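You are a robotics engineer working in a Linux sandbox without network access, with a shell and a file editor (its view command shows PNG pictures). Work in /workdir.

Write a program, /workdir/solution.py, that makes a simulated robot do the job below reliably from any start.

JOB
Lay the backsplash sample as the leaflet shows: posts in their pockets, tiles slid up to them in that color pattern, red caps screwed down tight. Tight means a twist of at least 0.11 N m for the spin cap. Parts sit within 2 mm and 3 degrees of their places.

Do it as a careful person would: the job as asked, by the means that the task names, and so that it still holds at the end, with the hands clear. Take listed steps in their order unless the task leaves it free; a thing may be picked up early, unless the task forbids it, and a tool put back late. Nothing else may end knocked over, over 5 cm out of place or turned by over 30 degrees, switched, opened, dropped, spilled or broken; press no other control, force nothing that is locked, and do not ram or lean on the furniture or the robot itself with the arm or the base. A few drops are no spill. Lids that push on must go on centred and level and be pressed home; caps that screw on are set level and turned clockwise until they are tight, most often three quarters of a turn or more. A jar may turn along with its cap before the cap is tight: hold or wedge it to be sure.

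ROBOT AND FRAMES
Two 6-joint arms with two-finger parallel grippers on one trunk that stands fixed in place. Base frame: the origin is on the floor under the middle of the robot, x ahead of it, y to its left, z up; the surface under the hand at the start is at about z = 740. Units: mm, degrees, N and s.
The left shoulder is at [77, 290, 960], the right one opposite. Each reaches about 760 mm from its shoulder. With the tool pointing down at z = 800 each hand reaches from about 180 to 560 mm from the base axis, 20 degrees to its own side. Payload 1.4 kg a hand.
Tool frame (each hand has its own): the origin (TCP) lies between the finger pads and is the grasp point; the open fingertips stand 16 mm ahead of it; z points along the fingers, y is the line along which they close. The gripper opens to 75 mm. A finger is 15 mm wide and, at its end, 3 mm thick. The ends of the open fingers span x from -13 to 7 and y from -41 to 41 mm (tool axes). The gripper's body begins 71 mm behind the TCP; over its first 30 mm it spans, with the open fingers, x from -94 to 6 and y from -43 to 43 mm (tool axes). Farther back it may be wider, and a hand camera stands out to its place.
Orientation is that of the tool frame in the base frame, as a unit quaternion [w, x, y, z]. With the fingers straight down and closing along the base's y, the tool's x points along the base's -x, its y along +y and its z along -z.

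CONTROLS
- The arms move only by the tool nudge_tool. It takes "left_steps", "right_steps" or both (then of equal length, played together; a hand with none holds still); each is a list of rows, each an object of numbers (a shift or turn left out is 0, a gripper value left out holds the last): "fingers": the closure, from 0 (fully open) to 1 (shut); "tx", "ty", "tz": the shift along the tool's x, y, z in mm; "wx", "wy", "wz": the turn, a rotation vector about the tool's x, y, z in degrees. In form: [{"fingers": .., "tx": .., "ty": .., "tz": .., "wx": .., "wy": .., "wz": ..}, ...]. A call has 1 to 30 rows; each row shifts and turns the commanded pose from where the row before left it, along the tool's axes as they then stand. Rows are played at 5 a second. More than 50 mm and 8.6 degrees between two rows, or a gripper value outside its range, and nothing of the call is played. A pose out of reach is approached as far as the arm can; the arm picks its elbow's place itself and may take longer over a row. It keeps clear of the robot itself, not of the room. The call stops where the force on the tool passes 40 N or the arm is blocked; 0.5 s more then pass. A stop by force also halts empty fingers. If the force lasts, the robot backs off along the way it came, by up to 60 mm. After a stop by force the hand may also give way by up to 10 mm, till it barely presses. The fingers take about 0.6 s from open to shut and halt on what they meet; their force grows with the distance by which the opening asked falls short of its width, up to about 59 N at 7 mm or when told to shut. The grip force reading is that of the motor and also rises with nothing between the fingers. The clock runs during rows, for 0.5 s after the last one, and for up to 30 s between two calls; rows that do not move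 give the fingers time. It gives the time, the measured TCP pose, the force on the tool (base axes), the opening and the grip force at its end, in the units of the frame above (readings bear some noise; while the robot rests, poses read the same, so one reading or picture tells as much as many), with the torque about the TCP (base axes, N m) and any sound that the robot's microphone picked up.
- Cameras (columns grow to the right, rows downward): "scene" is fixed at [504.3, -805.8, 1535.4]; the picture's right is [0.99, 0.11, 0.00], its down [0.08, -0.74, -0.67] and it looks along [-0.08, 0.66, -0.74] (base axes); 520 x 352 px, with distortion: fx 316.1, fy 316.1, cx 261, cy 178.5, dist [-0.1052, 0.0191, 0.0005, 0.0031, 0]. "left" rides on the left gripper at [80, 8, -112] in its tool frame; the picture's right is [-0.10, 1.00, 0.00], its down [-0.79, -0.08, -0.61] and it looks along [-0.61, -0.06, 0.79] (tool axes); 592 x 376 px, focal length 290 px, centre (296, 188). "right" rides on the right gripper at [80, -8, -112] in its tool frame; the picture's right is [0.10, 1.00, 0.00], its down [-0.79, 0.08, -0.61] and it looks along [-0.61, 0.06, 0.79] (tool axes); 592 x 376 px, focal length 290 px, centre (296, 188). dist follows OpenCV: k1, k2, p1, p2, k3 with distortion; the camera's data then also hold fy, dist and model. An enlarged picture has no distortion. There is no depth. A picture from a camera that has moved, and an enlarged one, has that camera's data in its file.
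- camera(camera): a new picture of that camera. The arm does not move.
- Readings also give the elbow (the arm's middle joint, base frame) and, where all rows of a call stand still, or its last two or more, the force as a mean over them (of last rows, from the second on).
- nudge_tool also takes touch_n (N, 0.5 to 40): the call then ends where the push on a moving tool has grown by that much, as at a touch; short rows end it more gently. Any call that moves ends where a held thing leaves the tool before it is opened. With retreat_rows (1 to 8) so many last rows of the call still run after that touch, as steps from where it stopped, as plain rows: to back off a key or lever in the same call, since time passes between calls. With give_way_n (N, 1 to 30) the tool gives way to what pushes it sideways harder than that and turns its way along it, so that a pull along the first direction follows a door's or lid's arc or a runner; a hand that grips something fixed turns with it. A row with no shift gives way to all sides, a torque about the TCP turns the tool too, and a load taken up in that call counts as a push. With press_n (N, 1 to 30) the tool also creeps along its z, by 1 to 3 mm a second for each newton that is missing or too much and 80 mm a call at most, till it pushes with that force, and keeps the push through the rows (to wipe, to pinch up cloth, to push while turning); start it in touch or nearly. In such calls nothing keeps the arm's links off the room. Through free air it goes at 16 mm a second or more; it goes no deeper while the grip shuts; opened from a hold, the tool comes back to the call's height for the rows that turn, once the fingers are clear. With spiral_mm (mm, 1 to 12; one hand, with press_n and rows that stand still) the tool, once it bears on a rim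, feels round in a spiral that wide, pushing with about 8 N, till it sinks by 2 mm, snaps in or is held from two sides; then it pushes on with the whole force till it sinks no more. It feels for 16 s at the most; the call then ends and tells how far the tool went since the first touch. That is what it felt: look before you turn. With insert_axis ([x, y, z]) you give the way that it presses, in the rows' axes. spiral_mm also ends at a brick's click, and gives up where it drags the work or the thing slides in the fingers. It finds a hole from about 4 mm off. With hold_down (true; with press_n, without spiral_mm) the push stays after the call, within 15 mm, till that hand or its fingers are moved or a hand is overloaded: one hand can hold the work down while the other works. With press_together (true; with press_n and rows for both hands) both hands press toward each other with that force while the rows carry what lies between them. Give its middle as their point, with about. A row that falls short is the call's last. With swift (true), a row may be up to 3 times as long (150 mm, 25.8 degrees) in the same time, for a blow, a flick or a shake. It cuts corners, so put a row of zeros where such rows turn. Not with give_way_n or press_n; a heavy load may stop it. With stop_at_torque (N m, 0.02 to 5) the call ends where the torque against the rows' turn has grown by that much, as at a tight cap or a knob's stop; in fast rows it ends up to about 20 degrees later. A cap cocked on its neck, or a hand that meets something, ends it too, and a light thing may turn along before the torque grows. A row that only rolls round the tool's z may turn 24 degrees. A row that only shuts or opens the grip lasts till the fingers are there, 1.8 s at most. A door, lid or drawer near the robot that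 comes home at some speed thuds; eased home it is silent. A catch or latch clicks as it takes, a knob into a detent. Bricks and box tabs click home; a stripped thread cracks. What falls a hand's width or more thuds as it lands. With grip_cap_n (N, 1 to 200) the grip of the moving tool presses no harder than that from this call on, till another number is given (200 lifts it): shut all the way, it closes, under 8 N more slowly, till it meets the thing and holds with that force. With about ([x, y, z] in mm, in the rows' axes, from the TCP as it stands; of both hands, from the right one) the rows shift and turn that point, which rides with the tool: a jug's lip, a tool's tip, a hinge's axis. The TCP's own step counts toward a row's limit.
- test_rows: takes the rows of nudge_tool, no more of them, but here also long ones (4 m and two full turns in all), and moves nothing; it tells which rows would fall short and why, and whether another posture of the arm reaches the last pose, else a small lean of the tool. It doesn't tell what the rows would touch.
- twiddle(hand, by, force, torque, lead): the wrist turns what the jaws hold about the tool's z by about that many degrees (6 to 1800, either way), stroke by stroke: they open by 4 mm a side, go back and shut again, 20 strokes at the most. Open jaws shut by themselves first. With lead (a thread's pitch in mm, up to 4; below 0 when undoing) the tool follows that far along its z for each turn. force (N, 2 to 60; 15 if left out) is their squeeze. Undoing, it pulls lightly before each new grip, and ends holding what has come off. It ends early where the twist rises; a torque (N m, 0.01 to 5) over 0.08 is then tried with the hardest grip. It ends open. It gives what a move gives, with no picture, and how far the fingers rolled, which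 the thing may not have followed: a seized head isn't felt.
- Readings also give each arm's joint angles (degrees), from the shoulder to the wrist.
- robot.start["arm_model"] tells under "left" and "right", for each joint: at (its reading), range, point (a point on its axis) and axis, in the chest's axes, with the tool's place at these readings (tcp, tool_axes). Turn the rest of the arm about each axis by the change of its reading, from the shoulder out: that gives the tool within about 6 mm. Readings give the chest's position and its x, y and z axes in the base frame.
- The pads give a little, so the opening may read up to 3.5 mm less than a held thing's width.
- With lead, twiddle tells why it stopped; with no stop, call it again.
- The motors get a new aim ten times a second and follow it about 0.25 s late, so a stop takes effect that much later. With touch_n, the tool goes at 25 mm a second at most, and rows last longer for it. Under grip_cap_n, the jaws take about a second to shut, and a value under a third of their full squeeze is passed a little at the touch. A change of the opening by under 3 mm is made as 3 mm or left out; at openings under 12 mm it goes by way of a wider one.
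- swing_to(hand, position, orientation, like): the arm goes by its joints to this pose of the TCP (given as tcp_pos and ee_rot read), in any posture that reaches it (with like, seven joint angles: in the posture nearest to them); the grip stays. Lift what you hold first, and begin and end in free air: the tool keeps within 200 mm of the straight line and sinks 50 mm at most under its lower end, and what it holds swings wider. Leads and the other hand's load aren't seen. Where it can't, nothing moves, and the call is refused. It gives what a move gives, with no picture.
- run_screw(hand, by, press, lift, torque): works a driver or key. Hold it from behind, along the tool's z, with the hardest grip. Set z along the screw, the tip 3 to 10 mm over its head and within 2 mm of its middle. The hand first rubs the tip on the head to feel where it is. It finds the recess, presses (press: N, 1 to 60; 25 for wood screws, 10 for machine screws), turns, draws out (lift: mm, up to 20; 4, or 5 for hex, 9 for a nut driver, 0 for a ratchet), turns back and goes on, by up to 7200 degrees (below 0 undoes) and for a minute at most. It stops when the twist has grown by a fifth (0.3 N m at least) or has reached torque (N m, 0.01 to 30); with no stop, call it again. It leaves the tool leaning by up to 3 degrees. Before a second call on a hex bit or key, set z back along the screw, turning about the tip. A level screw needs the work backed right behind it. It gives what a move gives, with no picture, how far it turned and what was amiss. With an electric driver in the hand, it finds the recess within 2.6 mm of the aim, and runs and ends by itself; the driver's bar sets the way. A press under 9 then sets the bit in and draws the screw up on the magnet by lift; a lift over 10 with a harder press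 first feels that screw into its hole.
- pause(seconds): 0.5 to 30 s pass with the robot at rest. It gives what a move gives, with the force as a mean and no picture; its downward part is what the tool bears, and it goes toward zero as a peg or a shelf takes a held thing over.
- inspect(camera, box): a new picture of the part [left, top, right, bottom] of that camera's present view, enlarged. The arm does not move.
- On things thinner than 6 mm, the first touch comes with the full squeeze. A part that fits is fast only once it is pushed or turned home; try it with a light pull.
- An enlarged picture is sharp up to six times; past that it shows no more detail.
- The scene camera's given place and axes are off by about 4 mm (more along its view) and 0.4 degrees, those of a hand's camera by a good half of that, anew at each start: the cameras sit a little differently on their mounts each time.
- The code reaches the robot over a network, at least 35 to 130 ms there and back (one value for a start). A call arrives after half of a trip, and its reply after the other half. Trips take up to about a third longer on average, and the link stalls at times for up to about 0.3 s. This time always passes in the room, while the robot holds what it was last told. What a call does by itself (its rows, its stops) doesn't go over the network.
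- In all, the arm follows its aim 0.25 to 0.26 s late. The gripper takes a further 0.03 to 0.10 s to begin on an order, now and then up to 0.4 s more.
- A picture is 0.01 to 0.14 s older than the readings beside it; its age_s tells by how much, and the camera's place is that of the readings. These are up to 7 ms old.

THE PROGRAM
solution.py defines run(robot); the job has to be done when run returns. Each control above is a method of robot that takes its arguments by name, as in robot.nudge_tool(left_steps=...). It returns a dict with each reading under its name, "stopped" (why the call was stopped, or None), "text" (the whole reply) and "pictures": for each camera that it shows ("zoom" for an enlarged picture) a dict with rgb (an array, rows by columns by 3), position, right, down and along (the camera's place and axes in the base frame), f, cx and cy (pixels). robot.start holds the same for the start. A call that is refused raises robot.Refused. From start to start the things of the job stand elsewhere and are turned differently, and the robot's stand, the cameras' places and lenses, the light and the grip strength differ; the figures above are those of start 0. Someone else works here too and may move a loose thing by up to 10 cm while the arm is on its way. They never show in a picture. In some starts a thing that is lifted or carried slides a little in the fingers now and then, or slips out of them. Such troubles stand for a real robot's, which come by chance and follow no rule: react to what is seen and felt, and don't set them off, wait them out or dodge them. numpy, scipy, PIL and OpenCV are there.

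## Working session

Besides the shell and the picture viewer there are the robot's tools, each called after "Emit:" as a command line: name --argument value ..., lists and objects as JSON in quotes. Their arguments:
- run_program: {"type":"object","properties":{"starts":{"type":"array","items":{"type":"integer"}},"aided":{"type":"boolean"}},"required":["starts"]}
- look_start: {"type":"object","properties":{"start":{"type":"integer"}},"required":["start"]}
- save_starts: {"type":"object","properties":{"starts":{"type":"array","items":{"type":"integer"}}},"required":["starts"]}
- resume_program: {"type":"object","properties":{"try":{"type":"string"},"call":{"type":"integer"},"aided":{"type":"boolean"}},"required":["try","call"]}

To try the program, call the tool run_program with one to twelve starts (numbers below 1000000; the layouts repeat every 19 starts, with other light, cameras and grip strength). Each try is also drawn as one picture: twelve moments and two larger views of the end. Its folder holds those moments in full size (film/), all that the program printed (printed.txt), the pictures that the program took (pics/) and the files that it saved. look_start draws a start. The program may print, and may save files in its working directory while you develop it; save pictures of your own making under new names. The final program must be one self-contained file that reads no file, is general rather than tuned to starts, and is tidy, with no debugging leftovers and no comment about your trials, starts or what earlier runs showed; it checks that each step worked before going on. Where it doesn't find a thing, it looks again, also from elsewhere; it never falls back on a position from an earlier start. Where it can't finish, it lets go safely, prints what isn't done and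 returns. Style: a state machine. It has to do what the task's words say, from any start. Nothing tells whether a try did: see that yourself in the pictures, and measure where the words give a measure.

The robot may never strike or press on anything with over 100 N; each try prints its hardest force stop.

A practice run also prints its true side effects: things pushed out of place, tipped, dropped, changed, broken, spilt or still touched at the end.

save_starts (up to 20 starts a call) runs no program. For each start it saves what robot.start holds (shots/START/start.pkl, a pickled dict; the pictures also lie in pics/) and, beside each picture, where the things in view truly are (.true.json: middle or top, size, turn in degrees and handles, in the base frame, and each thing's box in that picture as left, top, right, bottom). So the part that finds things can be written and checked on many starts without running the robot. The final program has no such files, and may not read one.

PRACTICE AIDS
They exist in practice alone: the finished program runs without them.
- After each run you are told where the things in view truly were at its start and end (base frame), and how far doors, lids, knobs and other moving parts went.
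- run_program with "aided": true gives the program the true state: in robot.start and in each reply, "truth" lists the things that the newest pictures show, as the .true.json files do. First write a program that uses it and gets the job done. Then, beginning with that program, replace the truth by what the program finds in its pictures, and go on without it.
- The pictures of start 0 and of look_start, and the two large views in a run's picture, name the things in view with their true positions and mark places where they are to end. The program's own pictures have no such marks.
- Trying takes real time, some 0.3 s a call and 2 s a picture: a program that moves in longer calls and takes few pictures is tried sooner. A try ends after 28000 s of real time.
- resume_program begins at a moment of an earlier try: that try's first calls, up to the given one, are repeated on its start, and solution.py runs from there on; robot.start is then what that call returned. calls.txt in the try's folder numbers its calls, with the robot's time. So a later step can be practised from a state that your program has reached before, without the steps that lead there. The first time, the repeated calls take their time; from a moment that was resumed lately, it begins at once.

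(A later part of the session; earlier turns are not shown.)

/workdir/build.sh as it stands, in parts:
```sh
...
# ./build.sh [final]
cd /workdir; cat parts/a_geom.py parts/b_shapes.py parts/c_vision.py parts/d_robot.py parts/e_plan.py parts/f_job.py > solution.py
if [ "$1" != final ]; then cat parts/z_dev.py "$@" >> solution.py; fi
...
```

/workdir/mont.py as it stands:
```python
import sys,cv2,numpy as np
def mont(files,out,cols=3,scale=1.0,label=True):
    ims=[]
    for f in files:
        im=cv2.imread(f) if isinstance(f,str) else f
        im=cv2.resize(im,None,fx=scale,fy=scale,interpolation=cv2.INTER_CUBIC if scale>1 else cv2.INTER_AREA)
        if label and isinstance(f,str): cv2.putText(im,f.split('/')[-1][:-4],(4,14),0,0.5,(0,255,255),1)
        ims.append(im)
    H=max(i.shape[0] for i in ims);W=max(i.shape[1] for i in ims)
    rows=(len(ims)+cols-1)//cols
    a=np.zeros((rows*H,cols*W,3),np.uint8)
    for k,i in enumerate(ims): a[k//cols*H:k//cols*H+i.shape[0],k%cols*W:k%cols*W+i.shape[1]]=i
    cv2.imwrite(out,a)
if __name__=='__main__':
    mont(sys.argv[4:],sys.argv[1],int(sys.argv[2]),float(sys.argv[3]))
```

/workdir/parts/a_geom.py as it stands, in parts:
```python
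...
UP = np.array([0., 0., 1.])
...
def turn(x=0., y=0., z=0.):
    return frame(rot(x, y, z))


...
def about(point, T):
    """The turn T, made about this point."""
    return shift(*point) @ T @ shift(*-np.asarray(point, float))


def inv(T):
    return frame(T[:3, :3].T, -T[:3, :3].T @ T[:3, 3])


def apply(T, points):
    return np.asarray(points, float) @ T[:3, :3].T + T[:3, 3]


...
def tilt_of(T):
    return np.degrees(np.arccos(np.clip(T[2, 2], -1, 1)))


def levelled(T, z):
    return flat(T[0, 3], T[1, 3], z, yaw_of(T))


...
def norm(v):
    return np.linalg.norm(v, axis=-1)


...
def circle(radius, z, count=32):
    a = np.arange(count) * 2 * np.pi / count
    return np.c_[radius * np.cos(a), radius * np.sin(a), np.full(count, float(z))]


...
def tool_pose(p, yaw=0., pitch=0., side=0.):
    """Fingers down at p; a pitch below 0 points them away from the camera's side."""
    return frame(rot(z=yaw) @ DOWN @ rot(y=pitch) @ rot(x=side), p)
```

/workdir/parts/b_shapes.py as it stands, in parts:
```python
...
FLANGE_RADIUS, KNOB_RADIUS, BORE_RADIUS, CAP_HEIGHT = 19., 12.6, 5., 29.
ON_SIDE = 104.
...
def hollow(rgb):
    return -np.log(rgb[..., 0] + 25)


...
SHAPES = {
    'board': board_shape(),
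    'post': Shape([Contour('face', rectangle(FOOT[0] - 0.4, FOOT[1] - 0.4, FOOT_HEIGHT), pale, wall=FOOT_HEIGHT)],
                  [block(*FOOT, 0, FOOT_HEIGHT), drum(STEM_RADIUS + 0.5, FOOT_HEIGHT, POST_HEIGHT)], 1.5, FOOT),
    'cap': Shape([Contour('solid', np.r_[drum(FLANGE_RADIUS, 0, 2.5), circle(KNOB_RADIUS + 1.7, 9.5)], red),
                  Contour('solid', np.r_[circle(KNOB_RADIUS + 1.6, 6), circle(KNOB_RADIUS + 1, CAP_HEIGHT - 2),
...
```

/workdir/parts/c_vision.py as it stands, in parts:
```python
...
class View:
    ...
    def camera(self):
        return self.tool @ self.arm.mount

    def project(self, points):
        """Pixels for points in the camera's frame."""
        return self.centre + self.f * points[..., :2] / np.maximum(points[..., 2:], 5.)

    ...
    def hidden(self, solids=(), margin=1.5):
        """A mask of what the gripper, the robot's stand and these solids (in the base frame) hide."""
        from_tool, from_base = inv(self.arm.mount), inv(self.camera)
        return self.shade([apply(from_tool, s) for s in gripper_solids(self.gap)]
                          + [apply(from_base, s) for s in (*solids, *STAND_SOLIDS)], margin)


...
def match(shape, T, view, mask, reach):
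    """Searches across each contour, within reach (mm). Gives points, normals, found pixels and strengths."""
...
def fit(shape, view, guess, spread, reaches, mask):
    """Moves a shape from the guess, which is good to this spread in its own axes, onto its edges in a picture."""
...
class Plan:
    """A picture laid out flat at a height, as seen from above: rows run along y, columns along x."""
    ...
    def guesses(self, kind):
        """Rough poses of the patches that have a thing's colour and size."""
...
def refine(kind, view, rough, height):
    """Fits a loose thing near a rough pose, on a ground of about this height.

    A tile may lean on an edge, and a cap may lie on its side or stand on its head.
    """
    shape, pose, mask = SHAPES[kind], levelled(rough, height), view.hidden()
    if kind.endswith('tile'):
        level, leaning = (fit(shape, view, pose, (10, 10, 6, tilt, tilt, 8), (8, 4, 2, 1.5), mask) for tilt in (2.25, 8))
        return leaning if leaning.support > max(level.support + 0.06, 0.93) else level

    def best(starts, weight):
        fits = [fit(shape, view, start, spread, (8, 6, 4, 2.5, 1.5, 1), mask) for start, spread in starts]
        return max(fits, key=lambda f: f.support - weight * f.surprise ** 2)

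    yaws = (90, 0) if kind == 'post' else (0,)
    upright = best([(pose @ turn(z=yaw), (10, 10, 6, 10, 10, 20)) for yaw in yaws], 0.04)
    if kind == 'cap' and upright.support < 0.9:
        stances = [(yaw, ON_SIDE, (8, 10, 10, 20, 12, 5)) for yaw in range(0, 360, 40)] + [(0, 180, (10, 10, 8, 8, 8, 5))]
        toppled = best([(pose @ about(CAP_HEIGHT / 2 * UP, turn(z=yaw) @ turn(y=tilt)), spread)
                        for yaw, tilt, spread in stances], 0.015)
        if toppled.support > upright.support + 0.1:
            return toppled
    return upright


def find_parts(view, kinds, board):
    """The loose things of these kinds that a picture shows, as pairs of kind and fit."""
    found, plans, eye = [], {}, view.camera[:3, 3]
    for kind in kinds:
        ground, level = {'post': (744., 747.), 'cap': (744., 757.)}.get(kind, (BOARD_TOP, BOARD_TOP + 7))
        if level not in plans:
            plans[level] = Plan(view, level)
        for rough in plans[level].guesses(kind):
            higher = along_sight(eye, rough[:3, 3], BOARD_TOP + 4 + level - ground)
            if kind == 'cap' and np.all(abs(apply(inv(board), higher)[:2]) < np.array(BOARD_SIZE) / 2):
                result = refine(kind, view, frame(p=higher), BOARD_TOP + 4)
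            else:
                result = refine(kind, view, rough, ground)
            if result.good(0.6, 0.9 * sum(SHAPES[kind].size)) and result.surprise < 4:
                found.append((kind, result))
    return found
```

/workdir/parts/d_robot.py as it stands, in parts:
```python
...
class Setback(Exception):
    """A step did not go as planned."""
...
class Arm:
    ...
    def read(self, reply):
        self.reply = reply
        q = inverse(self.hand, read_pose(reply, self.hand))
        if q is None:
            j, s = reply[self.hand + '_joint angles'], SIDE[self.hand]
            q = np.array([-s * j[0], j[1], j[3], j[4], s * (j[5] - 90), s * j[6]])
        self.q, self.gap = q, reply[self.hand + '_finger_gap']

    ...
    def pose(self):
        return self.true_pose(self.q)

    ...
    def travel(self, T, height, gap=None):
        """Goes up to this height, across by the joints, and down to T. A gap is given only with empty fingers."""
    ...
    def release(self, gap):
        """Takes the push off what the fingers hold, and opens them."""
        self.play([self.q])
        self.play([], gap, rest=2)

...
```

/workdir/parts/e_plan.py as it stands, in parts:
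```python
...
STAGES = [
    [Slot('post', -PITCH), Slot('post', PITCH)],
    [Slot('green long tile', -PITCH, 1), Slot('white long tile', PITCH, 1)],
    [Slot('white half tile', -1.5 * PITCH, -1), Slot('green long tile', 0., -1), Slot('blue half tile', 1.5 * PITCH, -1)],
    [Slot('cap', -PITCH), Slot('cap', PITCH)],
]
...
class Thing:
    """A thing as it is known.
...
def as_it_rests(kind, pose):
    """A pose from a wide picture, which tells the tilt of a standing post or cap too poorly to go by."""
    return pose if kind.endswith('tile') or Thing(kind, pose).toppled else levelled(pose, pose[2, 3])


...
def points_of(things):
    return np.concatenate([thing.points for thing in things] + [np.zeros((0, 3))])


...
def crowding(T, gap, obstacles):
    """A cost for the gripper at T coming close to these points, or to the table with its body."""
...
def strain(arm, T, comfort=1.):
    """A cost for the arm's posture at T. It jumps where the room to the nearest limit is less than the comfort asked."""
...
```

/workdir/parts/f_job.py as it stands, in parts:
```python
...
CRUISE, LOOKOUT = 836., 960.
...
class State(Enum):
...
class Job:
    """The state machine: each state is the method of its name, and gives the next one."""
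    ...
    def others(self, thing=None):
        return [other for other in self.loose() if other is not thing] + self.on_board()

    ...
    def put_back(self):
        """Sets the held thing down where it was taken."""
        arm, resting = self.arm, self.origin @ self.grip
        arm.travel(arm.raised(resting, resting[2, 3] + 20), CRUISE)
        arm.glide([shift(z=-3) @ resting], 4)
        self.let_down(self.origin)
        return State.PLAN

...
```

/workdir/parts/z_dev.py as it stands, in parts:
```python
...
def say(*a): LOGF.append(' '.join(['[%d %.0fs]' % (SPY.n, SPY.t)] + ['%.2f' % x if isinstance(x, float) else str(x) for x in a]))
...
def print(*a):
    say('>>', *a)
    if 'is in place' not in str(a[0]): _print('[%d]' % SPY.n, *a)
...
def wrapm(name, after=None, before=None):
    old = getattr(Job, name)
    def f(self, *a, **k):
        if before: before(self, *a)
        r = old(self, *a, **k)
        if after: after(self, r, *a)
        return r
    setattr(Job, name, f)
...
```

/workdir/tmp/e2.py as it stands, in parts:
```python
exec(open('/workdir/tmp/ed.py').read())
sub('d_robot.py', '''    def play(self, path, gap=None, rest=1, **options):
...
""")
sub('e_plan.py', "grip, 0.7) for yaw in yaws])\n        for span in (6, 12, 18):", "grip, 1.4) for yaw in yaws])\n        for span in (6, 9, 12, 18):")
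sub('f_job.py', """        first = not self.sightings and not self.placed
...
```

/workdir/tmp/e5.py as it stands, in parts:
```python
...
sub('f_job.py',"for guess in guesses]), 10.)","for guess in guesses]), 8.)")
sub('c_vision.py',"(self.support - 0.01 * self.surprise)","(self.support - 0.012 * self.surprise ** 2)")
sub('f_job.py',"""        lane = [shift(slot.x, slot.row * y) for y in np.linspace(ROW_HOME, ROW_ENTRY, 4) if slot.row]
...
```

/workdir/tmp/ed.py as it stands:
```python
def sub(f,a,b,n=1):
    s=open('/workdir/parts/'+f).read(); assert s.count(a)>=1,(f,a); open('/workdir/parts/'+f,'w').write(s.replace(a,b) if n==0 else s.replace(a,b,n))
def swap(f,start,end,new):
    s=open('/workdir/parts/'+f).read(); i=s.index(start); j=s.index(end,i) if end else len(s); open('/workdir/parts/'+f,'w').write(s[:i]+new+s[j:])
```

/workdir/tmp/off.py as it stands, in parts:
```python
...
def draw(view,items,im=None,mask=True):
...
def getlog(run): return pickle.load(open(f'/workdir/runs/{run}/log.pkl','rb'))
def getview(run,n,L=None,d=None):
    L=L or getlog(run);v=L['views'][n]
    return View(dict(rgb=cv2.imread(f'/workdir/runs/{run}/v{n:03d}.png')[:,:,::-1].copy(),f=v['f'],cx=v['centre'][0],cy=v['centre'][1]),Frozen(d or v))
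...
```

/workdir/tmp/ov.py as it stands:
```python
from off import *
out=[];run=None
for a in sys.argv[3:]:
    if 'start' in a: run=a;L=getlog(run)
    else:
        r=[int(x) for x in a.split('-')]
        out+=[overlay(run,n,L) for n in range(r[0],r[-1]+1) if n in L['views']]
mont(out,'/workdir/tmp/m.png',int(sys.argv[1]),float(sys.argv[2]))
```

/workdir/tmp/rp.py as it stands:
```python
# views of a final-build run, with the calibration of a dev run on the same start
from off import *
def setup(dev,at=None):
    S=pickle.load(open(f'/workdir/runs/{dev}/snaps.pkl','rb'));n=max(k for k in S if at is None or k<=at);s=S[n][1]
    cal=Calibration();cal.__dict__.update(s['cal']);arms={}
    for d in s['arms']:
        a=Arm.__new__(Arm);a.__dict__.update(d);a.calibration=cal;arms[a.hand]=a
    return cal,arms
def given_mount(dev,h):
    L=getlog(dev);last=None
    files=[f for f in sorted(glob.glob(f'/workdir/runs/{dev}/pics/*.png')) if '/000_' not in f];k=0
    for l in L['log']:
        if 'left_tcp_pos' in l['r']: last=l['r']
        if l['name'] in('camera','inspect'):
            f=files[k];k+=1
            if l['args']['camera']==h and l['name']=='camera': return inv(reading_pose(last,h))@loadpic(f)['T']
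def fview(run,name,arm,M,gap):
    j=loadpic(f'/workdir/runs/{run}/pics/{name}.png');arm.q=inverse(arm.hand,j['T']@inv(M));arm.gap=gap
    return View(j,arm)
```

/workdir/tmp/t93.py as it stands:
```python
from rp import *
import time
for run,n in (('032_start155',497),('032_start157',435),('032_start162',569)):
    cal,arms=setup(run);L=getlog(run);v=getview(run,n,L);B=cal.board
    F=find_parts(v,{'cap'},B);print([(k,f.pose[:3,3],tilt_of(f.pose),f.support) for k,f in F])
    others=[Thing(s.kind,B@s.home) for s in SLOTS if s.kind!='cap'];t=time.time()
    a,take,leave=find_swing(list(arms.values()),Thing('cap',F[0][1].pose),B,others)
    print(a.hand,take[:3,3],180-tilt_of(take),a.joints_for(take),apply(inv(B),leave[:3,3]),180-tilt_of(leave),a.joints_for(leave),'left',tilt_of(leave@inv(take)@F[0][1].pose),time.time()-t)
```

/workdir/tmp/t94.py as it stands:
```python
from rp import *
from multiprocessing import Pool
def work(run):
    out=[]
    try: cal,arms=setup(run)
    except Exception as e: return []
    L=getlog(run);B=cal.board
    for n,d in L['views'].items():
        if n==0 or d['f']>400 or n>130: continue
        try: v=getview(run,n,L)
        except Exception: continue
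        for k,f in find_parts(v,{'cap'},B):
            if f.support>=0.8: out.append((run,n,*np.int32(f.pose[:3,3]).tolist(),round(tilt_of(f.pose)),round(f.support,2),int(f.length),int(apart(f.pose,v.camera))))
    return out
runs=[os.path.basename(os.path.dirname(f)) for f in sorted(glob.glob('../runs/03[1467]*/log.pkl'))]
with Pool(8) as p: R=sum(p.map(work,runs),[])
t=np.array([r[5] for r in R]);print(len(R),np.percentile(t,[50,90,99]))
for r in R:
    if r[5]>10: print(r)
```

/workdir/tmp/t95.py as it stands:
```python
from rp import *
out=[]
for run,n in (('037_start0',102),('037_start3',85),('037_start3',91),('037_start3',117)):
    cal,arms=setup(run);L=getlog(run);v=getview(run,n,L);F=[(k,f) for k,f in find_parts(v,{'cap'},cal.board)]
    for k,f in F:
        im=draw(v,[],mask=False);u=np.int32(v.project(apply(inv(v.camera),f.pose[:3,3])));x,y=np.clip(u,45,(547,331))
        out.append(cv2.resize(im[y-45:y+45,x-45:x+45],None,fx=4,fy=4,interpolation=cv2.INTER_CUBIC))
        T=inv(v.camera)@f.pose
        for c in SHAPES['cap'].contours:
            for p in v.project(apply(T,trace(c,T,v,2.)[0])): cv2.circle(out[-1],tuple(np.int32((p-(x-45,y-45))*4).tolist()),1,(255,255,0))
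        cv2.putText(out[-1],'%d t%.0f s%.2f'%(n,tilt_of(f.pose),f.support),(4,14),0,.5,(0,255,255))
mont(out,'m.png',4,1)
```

View /workdir/tmp/m.png

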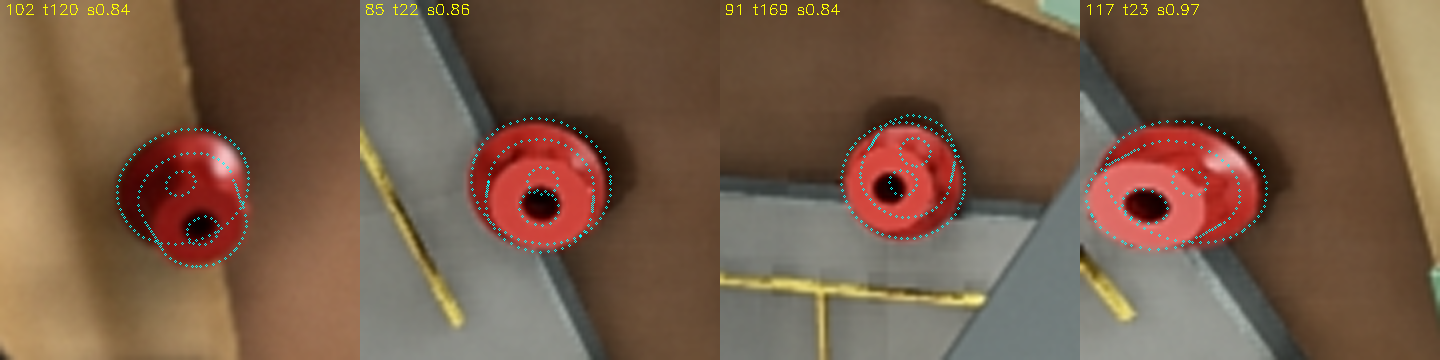

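```bash
cd /workdir && python3 - <<'E'
exec(open('/workdir/tmp/ed.py').read())
swap('c_vision.py',"    yaws = (90, 0) if kind == 'post' else (0,)\n","def find_parts(","""    def tipped(yaw, tilt):
        return pose @ about(CAP_HEIGHT / 2 * UP, turn(z=yaw) @ turn(y=tilt))

    yaws = (90, 0) if kind == 'post' else (0,)
    upright = best([(pose @ turn(z=yaw), (10, 10, 6, 10, 10, 20)) for yaw in yaws], 0.04)
    if kind == 'post' or upright.support > 0.9:
        return upright
    leaning = best([(tipped(yaw, 18), (10, 10, 8, 10, 10, 20)) for yaw in range(0, 360, 60)], 0.015)
    toppled = best([(tipped(yaw, ON_SIDE), (8, 10, 10, 20, 12, 5)) for yaw in range(0, 360, 40)]
                   + [(tipped(0, 180), (10, 10, 8, 8, 8, 5))], 0.015)
    return max((upright, 0.), (leaning, 0.04), (toppled, 0.12), key=lambda pair: pair[0].support - pair[1])[0]


""")
sub('e_plan.py','''    """A pose from a wide picture, which tells the tilt of a standing post or cap too poorly to go by."""
    return pose if kind.endswith('tile') or Thing(kind, pose).toppled else levelled(pose, pose[2, 3])
''','''    """A pose from a wide picture, which tells a post's tilt, or a slight one of a cap, too poorly to go by."""
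    return levelled(pose, pose[2, 3]) if kind == 'post' or (kind == 'cap' and tilt_of(pose) < 20) else pose
''')
E
sed -n '/^def refine/,/^def find_parts/p' parts/c_vision.py; cd tmp; sed -i 's/if r\[5\]>10/if r[5]>19/' t94.py; python3 t94.py; python3 t95.py; python3 t93.py
```

```text
def refine(kind, view, rough, height):
    """Fits a loose thing near a rough pose, on a ground of about this height.

    A tile may lean on an edge, and a cap may lie on its side or stand on its head.
    """
    shape, pose, mask = SHAPES[kind], levelled(rough, height), view.hidden()
    if kind.endswith('tile'):
        level, leaning = (fit(shape, view, pose, (10, 10, 6, tilt, tilt, 8), (8, 4, 2, 1.5), mask) for tilt in (2.25, 8))
        return leaning if leaning.support > max(level.support + 0.06, 0.93) else level

    def best(starts, weight):
        fits = [fit(shape, view, start, spread, (8, 6, 4, 2.5, 1.5, 1), mask) for start, spread in starts]
        return max(fits, key=lambda f: f.support - weight * f.surprise ** 2)

    def tipped(yaw, tilt):
        return pose @ about(CAP_HEIGHT / 2 * UP, turn(z=yaw) @ turn(y=tilt))

    yaws = (90, 0) if kind == 'post' else (0,)
    upright = best([(pose @ turn(z=yaw), (10, 10, 6, 10, 10, 20)) for yaw in yaws], 0.04)
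    if kind == 'post' or upright.support > 0.9:
        return upright
    leaning = best([(tipped(yaw, 18), (10, 10, 8, 10, 10, 20)) for yaw in range(0, 360, 60)], 0.015)
    toppled = best([(tipped(yaw, ON_SIDE), (8, 10, 10, 20, 12, 5)) for yaw in range(0, 360, 40)]
                   + [(tipped(0, 180), (10, 10, 8, 8, 8, 5))], 0.015)
    return max((upright, 0.), (leaning, 0.04), (toppled, 0.12), key=lambda pair: pair[0].support - pair[1])[0]


def find_parts(view, kinds, board):
305 [ 2.   16.   23.96]
('037_start0', 102, 343, 302, 758, 120, np.float64(0.84), 138, 151)
('037_start3', 75, 300, 48, 768, 25, np.float64(0.85), 141, 72)
('037_start3', 80, 303, 41, 756, 23, np.float64(0.9), 168, 231)
('037_start3', 85, 300, 49, 754, 22, np.float64(0.86), 123, 201)
('037_start3', 91, 303, 50, 754, 22, np.float64(0.88), 117, 214)
('037_start3', 117, 297, 54, 750, 23, np.float64(0.97), 156, 361)
('037_start3', 127, 299, 47, 768, 25, np.float64(0.87), 139, 67)
('037_start3', 130, 301, 52, 759, 24, np.float64(0.89), 124, 196)
[('cap', array([330.6 ,  57.2 , 757.17]), np.float64(96.32086174072401), np.float64(0.8429752066115702))]
left [327.47  64.9  765.51] 37.0 [-35.88  23.91 138.1  -16.74 -20.3  -29.11] [ 1.65 75.57 23.32] 28.0 [-56.02  64.13  59.78  55.23 -29.87  82.42] left 31.32086174072404 0.09690546989440918
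[('cap', array([343.03,  41.6 , 771.57]), np.float64(175.7088948477121), np.float64(0.981651376146789))]
right [337.68  44.8  779.36] 37.0 [ 65.95  58.34  79.41  50.64 -37.27  81.01] [-133.59   86.69   30.7 ] 41.0 [-14.98   4.82 161.11 -17.38  27.2   36.29] left 101.31240922419799 0.25122928619384766
[('cap', array([ 481.05, -350.03,  769.57]), np.float64(105.39921070794693), np.float64(0.9669421487603306))]
right [ 484.56 -346.61  779.61] 21.99999999999997 [  3.46  73.33  40.71  81.14 -16.33  35.83] [-129.82  -72.41   24.29] 41.0 [ 6.84 49.77 87.9  -1.36 -6.06 -8.16] left 42.39921070794694 0.022807598114013672
```

View /workdir/tmp/m.png

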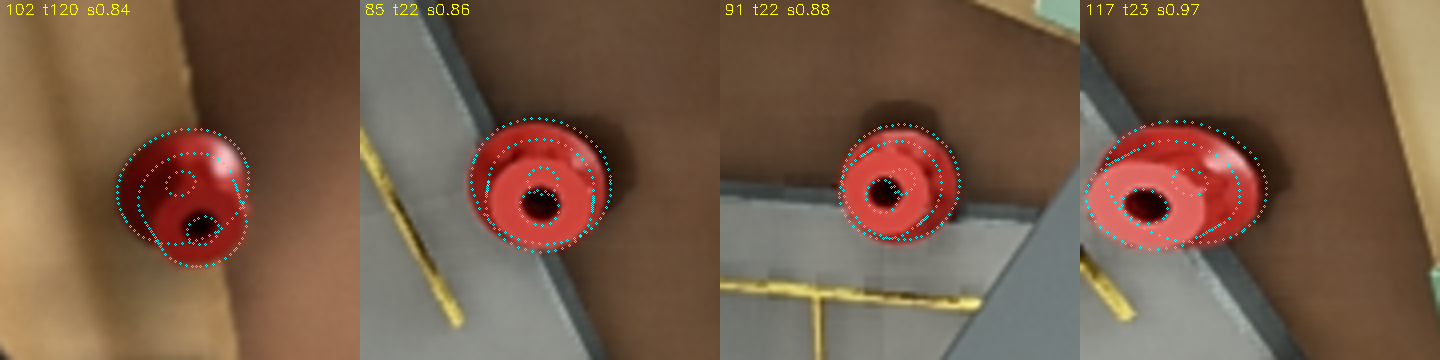

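```bash
cd /workdir/tmp && cat > t96.py <<'E'
from rp import *
import off
run,n='037_start0',102
cal,arms=setup(run);L=getlog(run);v=getview(run,n,L)
out=[]
for rough in Plan(v,757.).guesses('cap'):
  for z in (744,738,750):
    f=fit(SHAPES['cap'],v,levelled(rough,z),(10,10,6,10,10,20),(8,6,4,2.5,1.5,1),v.hidden());print(rough[:3,3],f.pose[:3,3],tilt_of(f.pose),f.support,f.surprise)
    im=draw(v,[],mask=False);u=np.int32(v.project(apply(inv(v.camera),f.pose[:3,3])));x,y=np.clip(u,45,(547,331))
    out.append(cv2.resize(im[y-45:y+45,x-45:x+45],None,fx=5,fy=5,interpolation=cv2.INTER_CUBIC))
    T=inv(v.camera)@f.pose
    m=match(SHAPES['cap'],T,v,v.hidden(),1.5)
    for r in m:
        p=v.project(apply(T,r[:3]));cv2.circle(out[-1],tuple(np.int32((p-(x-45,y-45))*5).tolist()),1,(255,255,0))
        if r[7]>0: cv2.circle(out[-1],tuple(np.int32((r[5:7]-(x-45,y-45))*5).tolist()),1,(0,255,0))
mont(out,'m.png',3,1)
E
python3 t96.py
```

```text
[350.16 305.52 757.  ] [350.63 306.24 746.05] 2.7146451673084804 0.6990291262135923 0.44512364714729896
[350.16 305.52 757.  ] [351.78 306.74 742.96] 1.746205657577373 0.7102803738317757 0.90042039388516
[350.16 305.52 757.  ] [349.39 305.74 749.58] 4.550350832863758 0.7 0.47423436848924305
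```

View /workdir/tmp/m.png

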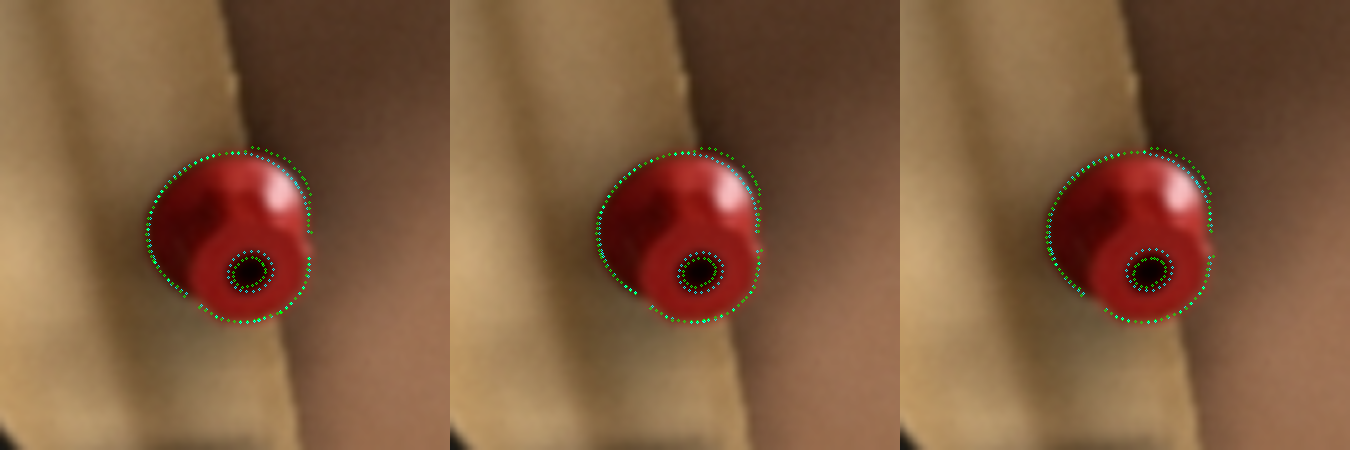

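```bash
cd /workdir/tmp && cat > t97.py <<'E'
from rp import *
from multiprocessing import Pool
def lin(rgb): return -rgb[..., 0] / (rgb[..., 0].mean(-1, keepdims=True) + 25)
def sq(rgb): return -2*np.sqrt(rgb[..., 0] / (rgb[..., 0].mean(-1, keepdims=True) + 25))
def work(run):
    out=[];L=getlog(run)
    F=[f for f in L['fits'] if f['kind']=='cap' and f['res']['support']>0.6 and tilt_of(f['res']['pose'])<30]
    seen={}
    for f in F: seen[(f['views'][0]['n'],tuple(np.round(f['res']['pose'][:2,3]/30)))]=f
    for (n,_),f in seen.items():
        if n==0: continue
        v=getview(run,n,L,f['views'][0]);row=[v.f>400]
        for tone in (hollow,sq,lin):
            for c in SHAPES['cap'].contours[2:]: c.tone=tone
            r=fit(SHAPES['cap'],v,f['guess'],f['spread'],f['reaches'],v.hidden())
            T=inv(v.camera)@r.pose;m=match(SHAPES['cap'],T,v,v.hidden(),1.5);b=m[(abs(norm(m[:,:2])-5)<.3)&(m[:,7]>0)]
            S=apply(T,b[:,:3]);e=((b[:,5:7]-v.project(S))*b[:,3:5]).sum(1)*S[:,2]/v.f if len(b) else [np.nan]
            row+=[r.support,np.mean(e)]
        out.append(row)
    return out
runs=[os.path.basename(os.path.dirname(f)) for f in sorted(glob.glob('../runs/03[467]*/log.pkl'))]
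with Pool(2) as p: R=np.array(sum(p.map(work,runs),[]),float)
for z in (0,1):
    A=R[R[:,0]==z];print('zoom',z,len(A))
    for k in range(3): print('  support',np.percentile(A[:,1+2*k],[2,10,50]),'bore bias',np.nanpercentile(A[:,2+2*k],[5,50,95]))
E
python3 t97.py
```

```text
zoom 0 310
  support [0.68 0.82 0.92] bore bias [-1.39 -0.55 -0.05]
  support [0.67 0.83 0.94] bore bias [-1.14 -0.42 -0.  ]
  support [0.73 0.87 0.97] bore bias [-0.62 -0.18  0.13]
zoom 1 258
  support [0.78 0.85 0.94] bore bias [-0.26  0.1   0.18]
  support [0.78 0.86 0.94] bore bias [-0.24  0.1   0.17]
  support [0.75 0.85 0.94] bore bias [-0.2   0.14  0.21]
```

```bash
cd /workdir && python3 - <<'E'
exec(open('/workdir/tmp/ed.py').read())
sub('b_shapes.py',"    return -np.log(rgb[..., 0] + 25)","    return -rgb[..., 0] / (rgb[..., 0].mean(-1, keepdims=True) + 25)")
E
cd tmp; python3 t94.py; python3 t93.py; cd ..
cat > exp/topple2.py <<'E'


# experiment: only the caps, let fall from a tilted hand
RNG = np.random.default_rng(); ROUNDS = 4; COUNT = Counter()
del STAGES[:3]
def cap_truth(robot):
    return [(t['centre'], t.get('tilt')) for t in robot.camera(camera='scene').get('truth', []) if t['name'] == 'spin cap']
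_put = Job.put
def _dput(self):
    if self.fumbles: return _put(self)
    if COUNT['drops'] >= ROUNDS:
        self.put_back(); return State.FINISH
    COUNT['drops'] += 1; self.tries = 0
    arm = self.arm
    for _ in range(500):
        p = apply(self.board, (RNG.uniform(-260, 260), RNG.uniform(-110, 110), 75))
        T = tool_pose(p, RNG.uniform(-180, 180), RNG.choice([-1, 1]) * RNG.uniform(42, 55))
        if p[0] > 280 and strain(arm, T) < 3 and crowding(T, 60., points_of(self.others())) == 0: break
    arm.travel(T, CRUISE + 20)
    arm.release(60.); self.robot.pause(seconds=2)
    print('DROP', cap_truth(self.robot))
    raise Setback('dropped on purpose')
Job.put = _dput
_pr2 = print
def print(*a):
    if any(w in str(a[0]) for w in ('on purpose', 'left the hand', 'Not done')): say('>>', *a)
    else: _pr2(*a)
_fsw = find_swing
def find_swing(arms, cap, *a):
    r = _fsw(arms, cap, *a); print('swing', r[0].hand, 'cap', np.int32(cap.pose[:3, 3]), 'tilt %.0f' % tilt_of(cap.pose), 'leans %.0f %.0f' % (180 - tilt_of(r[1]), 180 - tilt_of(r[2]))); return r
wrapm('stand_up', lambda j, r: print('STOOD', cap_truth(j.robot)))
def report(truth): pass
E
./build.sh exp/topple2.py
```

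```text
310 [ 2.   15.   23.91]
('037_start3', 80, 303, 42, 755, 22, np.float64(0.9), 171, 232)
('037_start3', 85, 300, 49, 754, 24, np.float64(0.92), 123, 201)
('037_start3', 91, 303, 52, 758, 24, np.float64(0.99), 121, 212)
('037_start3', 117, 296, 55, 752, 24, np.float64(1.0), 156, 360)
('037_start3', 127, 298, 47, 770, 23, np.float64(0.89), 145, 67)
('037_start3', 130, 302, 50, 756, 24, np.float64(0.94), 127, 197)
[('cap', array([330.45,  56.69, 756.55]), np.float64(95.4250446545506), np.float64(0.8583333333333333))]
left [327.42  64.43 764.91] 37.0 [-35.82  24.14 137.87 -16.5  -20.75 -29.85] [ 1.65 75.57 23.07] 28.0 [-56.02  64.16  59.78  55.19 -29.87  82.42] left 30.42504465455059 0.08306264877319336
[('cap', array([342.89,  41.34, 771.84]), np.float64(175.3968737243529), np.float64(0.9907407407407407))]
right [337.54  44.55 779.63] 37.0 [ 65.95  58.25  79.52  50.62 -37.27  81.  ] [-133.59   86.69   30.7 ] 41.0 [-14.98   4.82 161.11 -17.39  27.2   36.29] left 101.12466922426594 0.21183466911315918
[('cap', array([ 481.08, -350.  ,  769.53]), np.float64(105.43193860938852), np.float64(0.9586776859504132))]
right [ 484.59 -346.57  779.57] 21.99999999999997 [  3.46  73.35  40.7   81.14 -16.33  35.83] [-129.82  -72.41   24.29] 41.0 [ 6.84 49.77 87.9  -1.35 -6.06 -8.16] left 42.431938609388524 0.024120807647705078
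```

Emit:
run_program --starts '[1,3,7,13]' --aided true

```text
start 1: the program ran to its end; ended at 556 s after 344 calls; force stops 0; side effects: none; picture: runs/038_start1/film.png
truly, at the start (base frame, mm): tile backer board middle [384.0, -96.0, 749.0], turned -98.0 degrees; green long tile middle [533.0, -512.0, 758.0], turned -79.0 degrees; white long tile middle [510.0, 205.0, 758.0], turned -90.0 degrees; green long tile middle [430.0, 205.0, 758.0], turned -90.0 degrees; white half tile middle [455.0, -528.0, 758.0], turned -79.0 degrees; blue half tile middle [376.0, -544.0, 758.0], turned -79.0 degrees; leveling post middle [307.0, 226.0, 764.0], turned -152.0 degrees; leveling post middle [354.0, -456.0, 763.0], turned -149.0 degrees; spin cap middle [238.0, 227.0, 759.0], turned -111.0 degrees; spin cap middle [416.0, -453.0, 760.0], turned -112.0 degrees; right tile board middle [421.0, -535.0, 747.0], turned -79.0 degrees; left tile board middle [395.0, 205.0, 747.0], turned -90.0 degrees; cold handle middle [494.0, 700.0, 787.0], turned -90.0 degrees; knurled bonnet nut middle [500.0, 783.0, 766.0], turned -90.0 degrees; bearing ring middle [590.0, 700.0, 760.0], turned -90.0 degrees
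truly, at the end (base frame, mm): tile backer board middle [384.0, -96.0, 749.0], turned -98.0 degrees; green long tile middle [533.0, -512.0, 758.0], turned -79.0 degrees; white long tile middle [510.0, 205.0, 758.0], turned -90.0 degrees; green long tile middle [430.0, 205.0, 758.0], turned -90.0 degrees; white half tile middle [455.0, -528.0, 758.0], turned -79.0 degrees; blue half tile middle [376.0, -544.0, 758.0], turned -79.0 degrees; leveling post middle [354.0, -456.0, 763.0], turned -149.0 degrees; spin cap middle [320.0, 44.0, 768.0], turned 17.0 degrees; spin cap middle [416.0, -453.0, 760.0], turned -112.0 degrees; right tile board middle [421.0, -535.0, 747.0], turned -79.0 degrees; left tile board middle [395.0, 205.0, 747.0], turned -90.0 degrees; cold handle middle [494.0, 700.0, 787.0], turned -90.0 degrees; bearing ring middle [590.0, 700.0, 760.0], turned -90.0 degrees
[29] Setback in GRASP: the left arm fell short of its way.
[33] Setback in APPROACH: the left arm fell short of its way.
[77] DROP [([393.0, 13.0, 770.0], 104), ([416.0, -453.0, 760.0], 0)]
[95] swing left cap [409   9 782] tilt 99 leans 37 35
[114] STOOD [([316.0, 42.0, 768.0], 0), ([416.0, -453.0, 760.0], 0)]
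[132] DROP [([288.0, -206.0, 771.0], 102), ([416.0, -453.0, 760.0], 0)]
[151] swing right cap [ 280 -220  773] tilt 105 leans 37 41
[166] STOOD [([322.0, 41.0, 768.0], 0), ([416.0, -453.0, 760.0], 0)]
[185] DROP [([347.0, -217.0, 771.0], 102), ([416.0, -453.0, 760.0], 0)]
[198] No cap is where it was seen.
[204] No cap is where it was seen.
[210] No cap is where it was seen.
[216] swing right cap [ 350 -235  771] tilt 104 leans 37 35
[231] STOOD [([320.0, 41.0, 768.0], 0), ([416.0, -453.0, 760.0], 0)]
[249] DROP [([454.0, 101.0, 754.0], 180), ([416.0, -453.0, 760.0], 0)]
[267] Setback in GRASP: the cap is not where it was seen.
[274] swing left cap [452  98 771] tilt 171 leans 37 41
[290] STOOD [([320.0, 24.0, 771.0], 102), ([416.0, -453.0, 760.0], 0)]
[293] No cap is where it was seen.
[299] swing right cap [323  34 772] tilt 105 leans 37 35
[318] STOOD [([321.0, 43.0, 768.0], 0), ([416.0, -453.0, 760.0], 0)]

start 3: the program ran to its end; ended at 339 s after 209 calls; force stops 0; side effects: none; picture: runs/038_start3/film.png
truly, at the start (base frame, mm): tile backer board middle [317.0, -153.0, 749.0], turned 99.0 degrees; green long tile middle [498.0, -499.0, 758.0], turned -96.0 degrees; white long tile middle [457.0, 179.0, 758.0], turned -99.0 degrees; green long tile middle [378.0, 192.0, 758.0], turned -99.0 degrees; white half tile middle [419.0, -491.0, 758.0], turned -96.0 degrees; blue half tile middle [339.0, -482.0, 758.0], turned -96.0 degrees; leveling post middle [407.0, -393.0, 762.0], turned -155.0 degrees; spin cap middle [303.0, 233.0, 760.0], turned 152.0 degrees; spin cap middle [418.0, -582.0, 759.0], turned 149.0 degrees; left tile board middle [344.0, 197.0, 747.0], turned -99.0 degrees; teal crew t-shirt middle [672.0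, 263.0, 784.0], its own corners (two of the hem, then the upper outer ends) [[578.0, 255.0, 743.0], [682.0, 282.0, 742.0], [591.0, 134.0, 752.0], [603.0, 322.0, 741.0]], the middle of its top edge [782.0, 231.0, 744.0], 12% lying open; right tile board middle [384.0, -487.0, 747.0], turned -96.0 degrees; tile leaflet middle [695.0, -205.0, 873.0], turned -101.0 degrees
truly, at the end (base frame, mm): tile backer board middle [317.0, -153.0, 749.0], turned 99.0 degrees; green long tile middle [498.0, -499.0, 758.0], turned -96.0 degrees; white long tile middle [457.0, 179.0, 758.0], turned -99.0 degrees; green long tile middle [378.0, 192.0, 758.0], turned -99.0 degrees; white half tile middle [419.0, -491.0, 758.0], turned -96.0 degrees; blue half tile middle [339.0, -482.0, 758.0], turned -96.0 degrees; leveling post middle [197.0, 212.0, 764.0], turned -6.0 degrees; leveling post middle [407.0, -393.0, 762.0], turned -155.0 degrees; spin cap middle [282.0, 165.0, 760.0], turned 79.0 degrees; spin cap middle [418.0, -582.0, 759.0], turned 149.0 degrees; right tile board middle [384.0, -487.0, 747.0], turned -96.0 degrees; cold handle middle [444.0, 650.0, 787.0], turned -90.0 degrees; left tile board middle [344.0, 197.0, 747.0], turned -99.0 degrees; knurled bonnet nut middle [450.0, 733.0, 766.0], turned -90.0 degrees; bearing ring middle [540.0, 650.0, 760.0], turned -90.0 degrees; diverter board middle [550.0, 685.0, 748.0], turned -90.0 degrees
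[39] DROP [([281.0, 147.0, 763.0], 102), ([418.0, -582.0, 759.0], 17)]
[49] swing left cap [273 158 769] tilt 106 leans 37 41
[65] STOOD [([254.0, -292.0, 768.0], 0), ([418.0, -582.0, 759.0], 17)]
[85] DROP [([308.0, -6.0, 771.0], 103), ([418.0, -582.0, 759.0], 17)]
[98] swing right cap [293   4 778] tilt 108 leans 37 41
[116] STOOD [([408.0, -266.0, 768.0], 0), ([418.0, -582.0, 759.0], 17)]
[133] DROP [([345.0, -103.0, 771.0], 102), ([418.0, -582.0, 759.0], 17)]
[143] swing right cap [344 -88 775] tilt 101 leans 37 35
[161] STOOD [([415.0, -263.0, 768.0], 0), ([418.0, -582.0, 759.0], 17)]
[178] DROP [([285.0, 164.0, 760.0], 0), ([418.0, -582.0, 759.0], 17)]

start 7: the program ran to its end; ended at 255 s after 175 calls; force stops 0; side effects: none; picture: runs/038_start7/film.png
truly, at the start (base frame, mm): tile backer board middle [500.0, -162.0, 749.0], turned -101.0 degrees; green long tile middle [573.0, -498.0, 758.0], turned -89.0 degrees; white long tile middle [555.0, 151.0, 758.0], turned -97.0 degrees; green long tile middle [475.0, 161.0, 758.0], turned -97.0 degrees; white half tile middle [493.0, -499.0, 758.0], turned -89.0 degrees; blue half tile middle [413.0, -500.0, 758.0], turned -89.0 degrees; leveling post middle [329.0, 251.0, 764.0], turned -177.0 degrees; leveling post middle [283.0, -566.0, 758.0], turned 83.0 degrees; spin cap middle [414.0, 215.0, 760.0], turned 6.0 degrees; spin cap middle [324.0, -418.0, 760.0], turned 39.0 degrees; left tile board middle [441.0, 166.0, 747.0], turned -97.0 degrees
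truly, at the end (base frame, mm): tile backer board middle [500.0, -162.0, 749.0], turned -101.0 degrees; green long tile middle [573.0, -498.0, 758.0], turned -89.0 degrees; white long tile middle [555.0, 151.0, 758.0], turned -97.0 degrees; green long tile middle [475.0, 161.0, 758.0], turned -97.0 degrees; white half tile middle [493.0, -499.0, 758.0], turned -89.0 degrees; blue half tile middle [413.0, -500.0, 758.0], turned -89.0 degrees; leveling post middle [329.0, 251.0, 764.0], turned -177.0 degrees; leveling post middle [283.0, -566.0, 758.0], turned 83.0 degrees; spin cap middle [414.0, 215.0, 760.0], turned 6.0 degrees; spin cap middle [455.0, -438.0, 763.0], turned 86.0 degrees; right tile board middle [458.0, -499.0, 747.0], turned -89.0 degrees; cold handle middle [544.0, 650.0, 787.0], turned -90.0 degrees; left tile board middle [441.0, 166.0, 747.0], turned -97.0 degrees; knurled bonnet nut middle [550.0, 733.0, 766.0], turned -90.0 degrees
[36] DROP [([414.0, 215.0, 760.0], 0), ([399.0, -290.0, 771.0], 102)]
[46] swing right cap [ 403 -300  773] tilt 107 leans 37 41
[63] STOOD [([414.0, 215.0, 760.0], 0), ([454.0, -24.0, 768.0], 0)]
[78] DROP [([414.0, 215.0, 760.0], 0), ([455.0, -438.0, 763.0], 102)]
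[88] Setback in STAND_UP: neither arm can stand the cap up.
[92] Setback in STAND_UP: neither arm can stand the cap up.
[115] Setback in STAND_UP: neither arm can stand the cap up.
[119] Setback in STAND_UP: neither arm can stand the cap up.
[142] Setback in STAND_UP: neither arm can stand the cap up.
[146] Setback in STAND_UP: neither arm can stand the cap up.
[168] Setback in STAND_UP: neither arm can stand the cap up.
[172] Setback in STAND_UP: neither arm can stand the cap up.

start 13: the program ran to its end; ended at 468 s after 303 calls; force stops 0; side effects: none; picture: runs/038_start13/film.png
truly, at the start (base frame, mm): tile backer board middle [462.0, -225.0, 749.0], turned -94.0 degrees; green long tile middle [545.0, -527.0, 758.0], turned -87.0 degrees; white long tile middle [564.0, 113.0, 758.0], turned -84.0 degrees; green long tile middle [484.0, 106.0, 758.0], turned -84.0 degrees; white half tile middle [465.0, -531.0, 758.0], turned -87.0 degrees; blue half tile middle [385.0, -536.0, 758.0], turned -87.0 degrees; leveling post middle [325.0, 169.0, 764.0], turned 119.0 degrees; leveling post middle [481.0, -631.0, 761.0], turned 85.0 degrees; spin cap middle [312.0, 67.0, 760.0], turned 95.0 degrees; spin cap middle [345.0, -617.0, 760.0], turned -29.0 degrees; right tile board middle [430.0, -534.0, 747.0], turned -87.0 degrees; left tile board middle [450.0, 102.0, 747.0], turned -84.0 degrees
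truly, at the end (base frame, mm): tile backer board middle [462.0, -225.0, 749.0], turned -94.0 degrees; green long tile middle [545.0, -527.0, 758.0], turned -87.0 degrees; white long tile middle [564.0, 113.0, 758.0], turned -84.0 degrees; green long tile middle [484.0, 106.0, 758.0], turned -84.0 degrees; white half tile middle [465.0, -531.0, 758.0], turned -87.0 degrees; blue half tile middle [385.0, -536.0, 758.0], turned -87.0 degrees; leveling post middle [325.0, 169.0, 764.0], turned 119.0 degrees; leveling post middle [481.0, -631.0, 761.0], turned 85.0 degrees; spin cap middle [647.0, -413.0, 757.0], turned -64.0 degrees; spin cap middle [345.0, -617.0, 760.0], turned -29.0 degrees; right tile board middle [430.0, -534.0, 747.0], turned -87.0 degrees; left tile board middle [450.0, 102.0, 747.0], turned -84.0 degrees
[32] Setback in PUT: the right arm was stopped: stopped in row 6 (right hand): the held thing left the tool; the commanded pose is now the measured one.
[57] DROP [([376.0, -146.0, 771.0], 102)]
[78] swing right cap [ 370 -131  773] tilt 103 leans 37 35
[97] STOOD [([391.0, -90.0, 768.0], 0), ([345.0, -617.0, 760.0], 0)]
[114] DROP [([466.0, 9.0, 759.0], 115), ([345.0, -617.0, 760.0], 0)]
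[152] swing right cap [461  22 765] tilt 119 leans 37 35
[172] STOOD [([393.0, -91.0, 768.0], 0)]
[188] DROP [([647.0, -413.0, 757.0], 102), ([345.0, -617.0, 760.0], 0)]
[201] Setback in STAND_UP: neither arm can stand the cap up.
[207] Setback in STAND_UP: neither arm can stand the cap up.
[232] Setback in STAND_UP: neither arm can stand the cap up.
[238] Setback in STAND_UP: neither arm can stand the cap up.
[263] Setback in STAND_UP: neither arm can stand the cap up.
[269] Setback in STAND_UP: neither arm can stand the cap up.
[294] Setback in STAND_UP: neither arm can stand the cap up.
[300] Setback in STAND_UP: neither arm can stand the cap up.
```

```bash
cd /workdir && sed -n 1,32p runs/038_start1/log.txt | cut -c1-330; grep -A22 "DROP \[(\[347" runs/038_start1/log.txt | cut -c1-700; cd tmp; python3 ov.py 3 0.9 038_start1 198 204 210 216 267 293
```

```text
[0 0s] SURVEY left
[20 26s] board [385.  -99.7] -98.43 [('green l', 435, 202, 749, 711), ('post', 351, -460, 751, 384), ('white l', 511, 199, 754, 384), ('post', 312, 224, 745, 369), ('green l', 527, -514, 753, 276), ('cap', 417, -455, 742, 243), ('white h', 452, -529, 755, 231), ('blue ha', 378, -549, 746, 219), ('cap', 247, 226, 750, 207)] rest 
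[20 26s] route left cap from [247.2 226.2 750.1] cost 0.00 left grip [-1.5  0.  29. ] pitch 0 
[20 26s] APPROACH right
[25 39s] GRASP left
[28 42s]  track cap [ 3.2  0.7 -8.4 13.3 -2.4  0.8] s0.41 l66 s0.89 l150 s0.90 l148
[29 45s] !! nudge_tool {'left hand out of reach, approached as far as the arm can': "row 11 (row 11: the arm would meet the robot's body; short by 2.0 mm and 8.0 degrees)"} None
[29 45s] >> Setback in GRASP: the left arm fell short of its way.
[29 45s] RECOVER left
[32 48s] route left cap from [249.3 228.7 748. ] cost 1.00 left grip [-0.2  0.  29.2] pitch 12 
[32 48s] APPROACH left
[33 50s] !! nudge_tool {'left hand out of reach, approached as far as the arm can': "row 2 (row 2: the arm would meet the robot's body; short by 7.0 mm and 7.0 degrees)"} None
[33 50s] >> Setback in APPROACH: the left arm fell short of its way.
[33 50s] RECOVER left
[36 53s] SURVEY left
[54 82s] board [385.  -99.7] -98.43 [('green l', 436, 201, 748, 2793), ('white l', 515, 195, 756, 1887), ('post', 314, 225, 744, 1081), ('post', 351, -460, 751, 384), ('green l', 527, -514, 753, 276), ('cap', 417, -455, 742, 243), ('white h', 452, -529, 755, 231), ('blue ha', 378, -549, 746, 219), ('cap', 246, 226, 744, 773)] re
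[54 82s] route left cap from [246.5 226.  744.8] cost 0.00 left grip [-1.5  0.  29. ] pitch 0 
[54 82s] APPROACH left
[57 89s] GRASP left
[60 93s]  track cap [  1.3   2.3  -3.7   2.3 -15.8  -0.1] s0.56 l90 s0.55 l87 s0.99 l135
[60 93s] route left cap from [248.8 225.8 747.3] cost 1.00 left grip [-0.2  0.  29.2] pitch 12 
[60 93s] APPROACH left
[63 97s] GRASP left
[66 101s]  track cap [-1.1 -0.9 -0.2 -0.1 -0.4 -1.5] s0.78 l117 s0.78 l118 s0.76 l112
[77 118s] >> DROP [([393.0, 13.0, 770.0], 104), ([416.0, -453.0, 760.0], 0)]
[77 118s] >> Setback in PUT: dropped on purpose.
[77 118s] RECOVER left
[78 119s] >> The cap has left the hand.
[81 123s] SURVEY left
[92 140s] board [385.  -99.7] -98.43 [('green l', 436, 201, 748, 3567), ('white l', 515, 195, 756, 2619), ('post', 315, 223, 743, 1287), ('post', 351, -460, 751, 511), ('cap', 417, -455, 742, 331), ('green l', 527, -514, 753, 276), ('white h', 452, -529, 755, 231), ('blue ha', 378, -549, 746, 219), ('cap', 413, 11, 766, 145)] re
[92 140s] route left cap from [413.4  11.5 766.1] cost 0.00 draw 0
[92 140s] APPROACH right
[185 299s] >> DROP [([347.0, -217.0, 771.0], 102), ([416.0, -453.0, 760.0], 0)]
[185 299s] >> Setback in PUT: dropped on purpose.
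[185 299s] RECOVER left
[186 300s] >> The cap has left the hand.
[189 303s] SURVEY left
[195 316s] board [385.  -99.7] -98.43 [('green l', 436, 201, 748, 3567), ('white l', 515, 195, 756, 2619), ('post', 313, 221, 746, 1536), ('post', 351, -460, 751, 904), ('green l', 526, -514, 754, 804), ('cap', 417, -455, 742, 697), ('white h', 450, -531, 755, 462), ('blue ha', 376, -551, 746, 438), ('cap', 348, -233, 769, 110)] rest [('green l', 515, 203, 366), ('post', 413, 69, 68)]
[195 316s] route left cap from [ 348.5 -233.9  769.4] cost 0.00 draw 0
[195 316s] APPROACH right
[198 320s] >> No cap is where it was seen.
[198 320s] SURVEY right
[201 324s] board [385.  -99.7] -98.43 [('green l', 436, 201, 748, 3567), ('white l', 515, 195, 756, 2619), ('post', 313, 221, 746, 1536), ('post', 351, -460, 751, 1033), ('green l', 526, -514, 754, 804), ('cap', 417, -455, 742, 766), ('white h', 450, -531, 755, 462), ('blue ha', 376, -551, 746, 438), ('cap', 348, -233, 770, 97)] rest [('green l', 515, 203, 366), ('post', 413, 69, 68)]
[201 324s] route left cap from [ 348.6 -233.4  770.9] cost 0.00 draw 0
[201 324s] APPROACH right
[204 328s] >> No cap is where it was seen.
[204 328s] SURVEY right
[207 333s] board [385.  -99.7] -98.43 [('green l', 436, 201, 748, 3567), ('white l', 515, 195, 756, 2619), ('post', 313, 221, 746, 1536), ('post', 351, -460, 751, 1161), ('green l', 526, -514, 754, 1063), ('cap', 417, -455, 742, 896), ('white h', 450, -531, 755, 462), ('blue ha', 376, -551, 746, 438), ('cap', 347, -232, 772, 114)] rest [('green l', 515, 203, 366), ('post', 413, 69, 68)]
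[207 333s] route left cap from [ 347.2 -233.   772.2] cost 0.00 draw 0
[207 333s] APPROACH right
[210 337s] >> No cap is where it was seen.
[210 337s] SURVEY right
[213 341s] board [385.  -99.7] -98.43 [('green l', 436, 201, 748, 3567), ('white l', 515, 195, 756, 2619), ('post', 313, 221, 746, 1536), ('green l', 526, -514, 754, 1321), ('post', 351, -460, 751, 1288), ('cap', 417, -455, 742, 1005), ('white h', 450, -531, 755, 462), ('blue ha', 376, -551, 746, 438), ('cap', 348, -233, 769, 119)] rest [('green l', 515, 203, 366), ('post', 413, 69, 68)]
[213 341s] route left cap from [ 348.8 -233.5  769.2] cost 0.00 draw 0
[213 341s] APPROACH right
```

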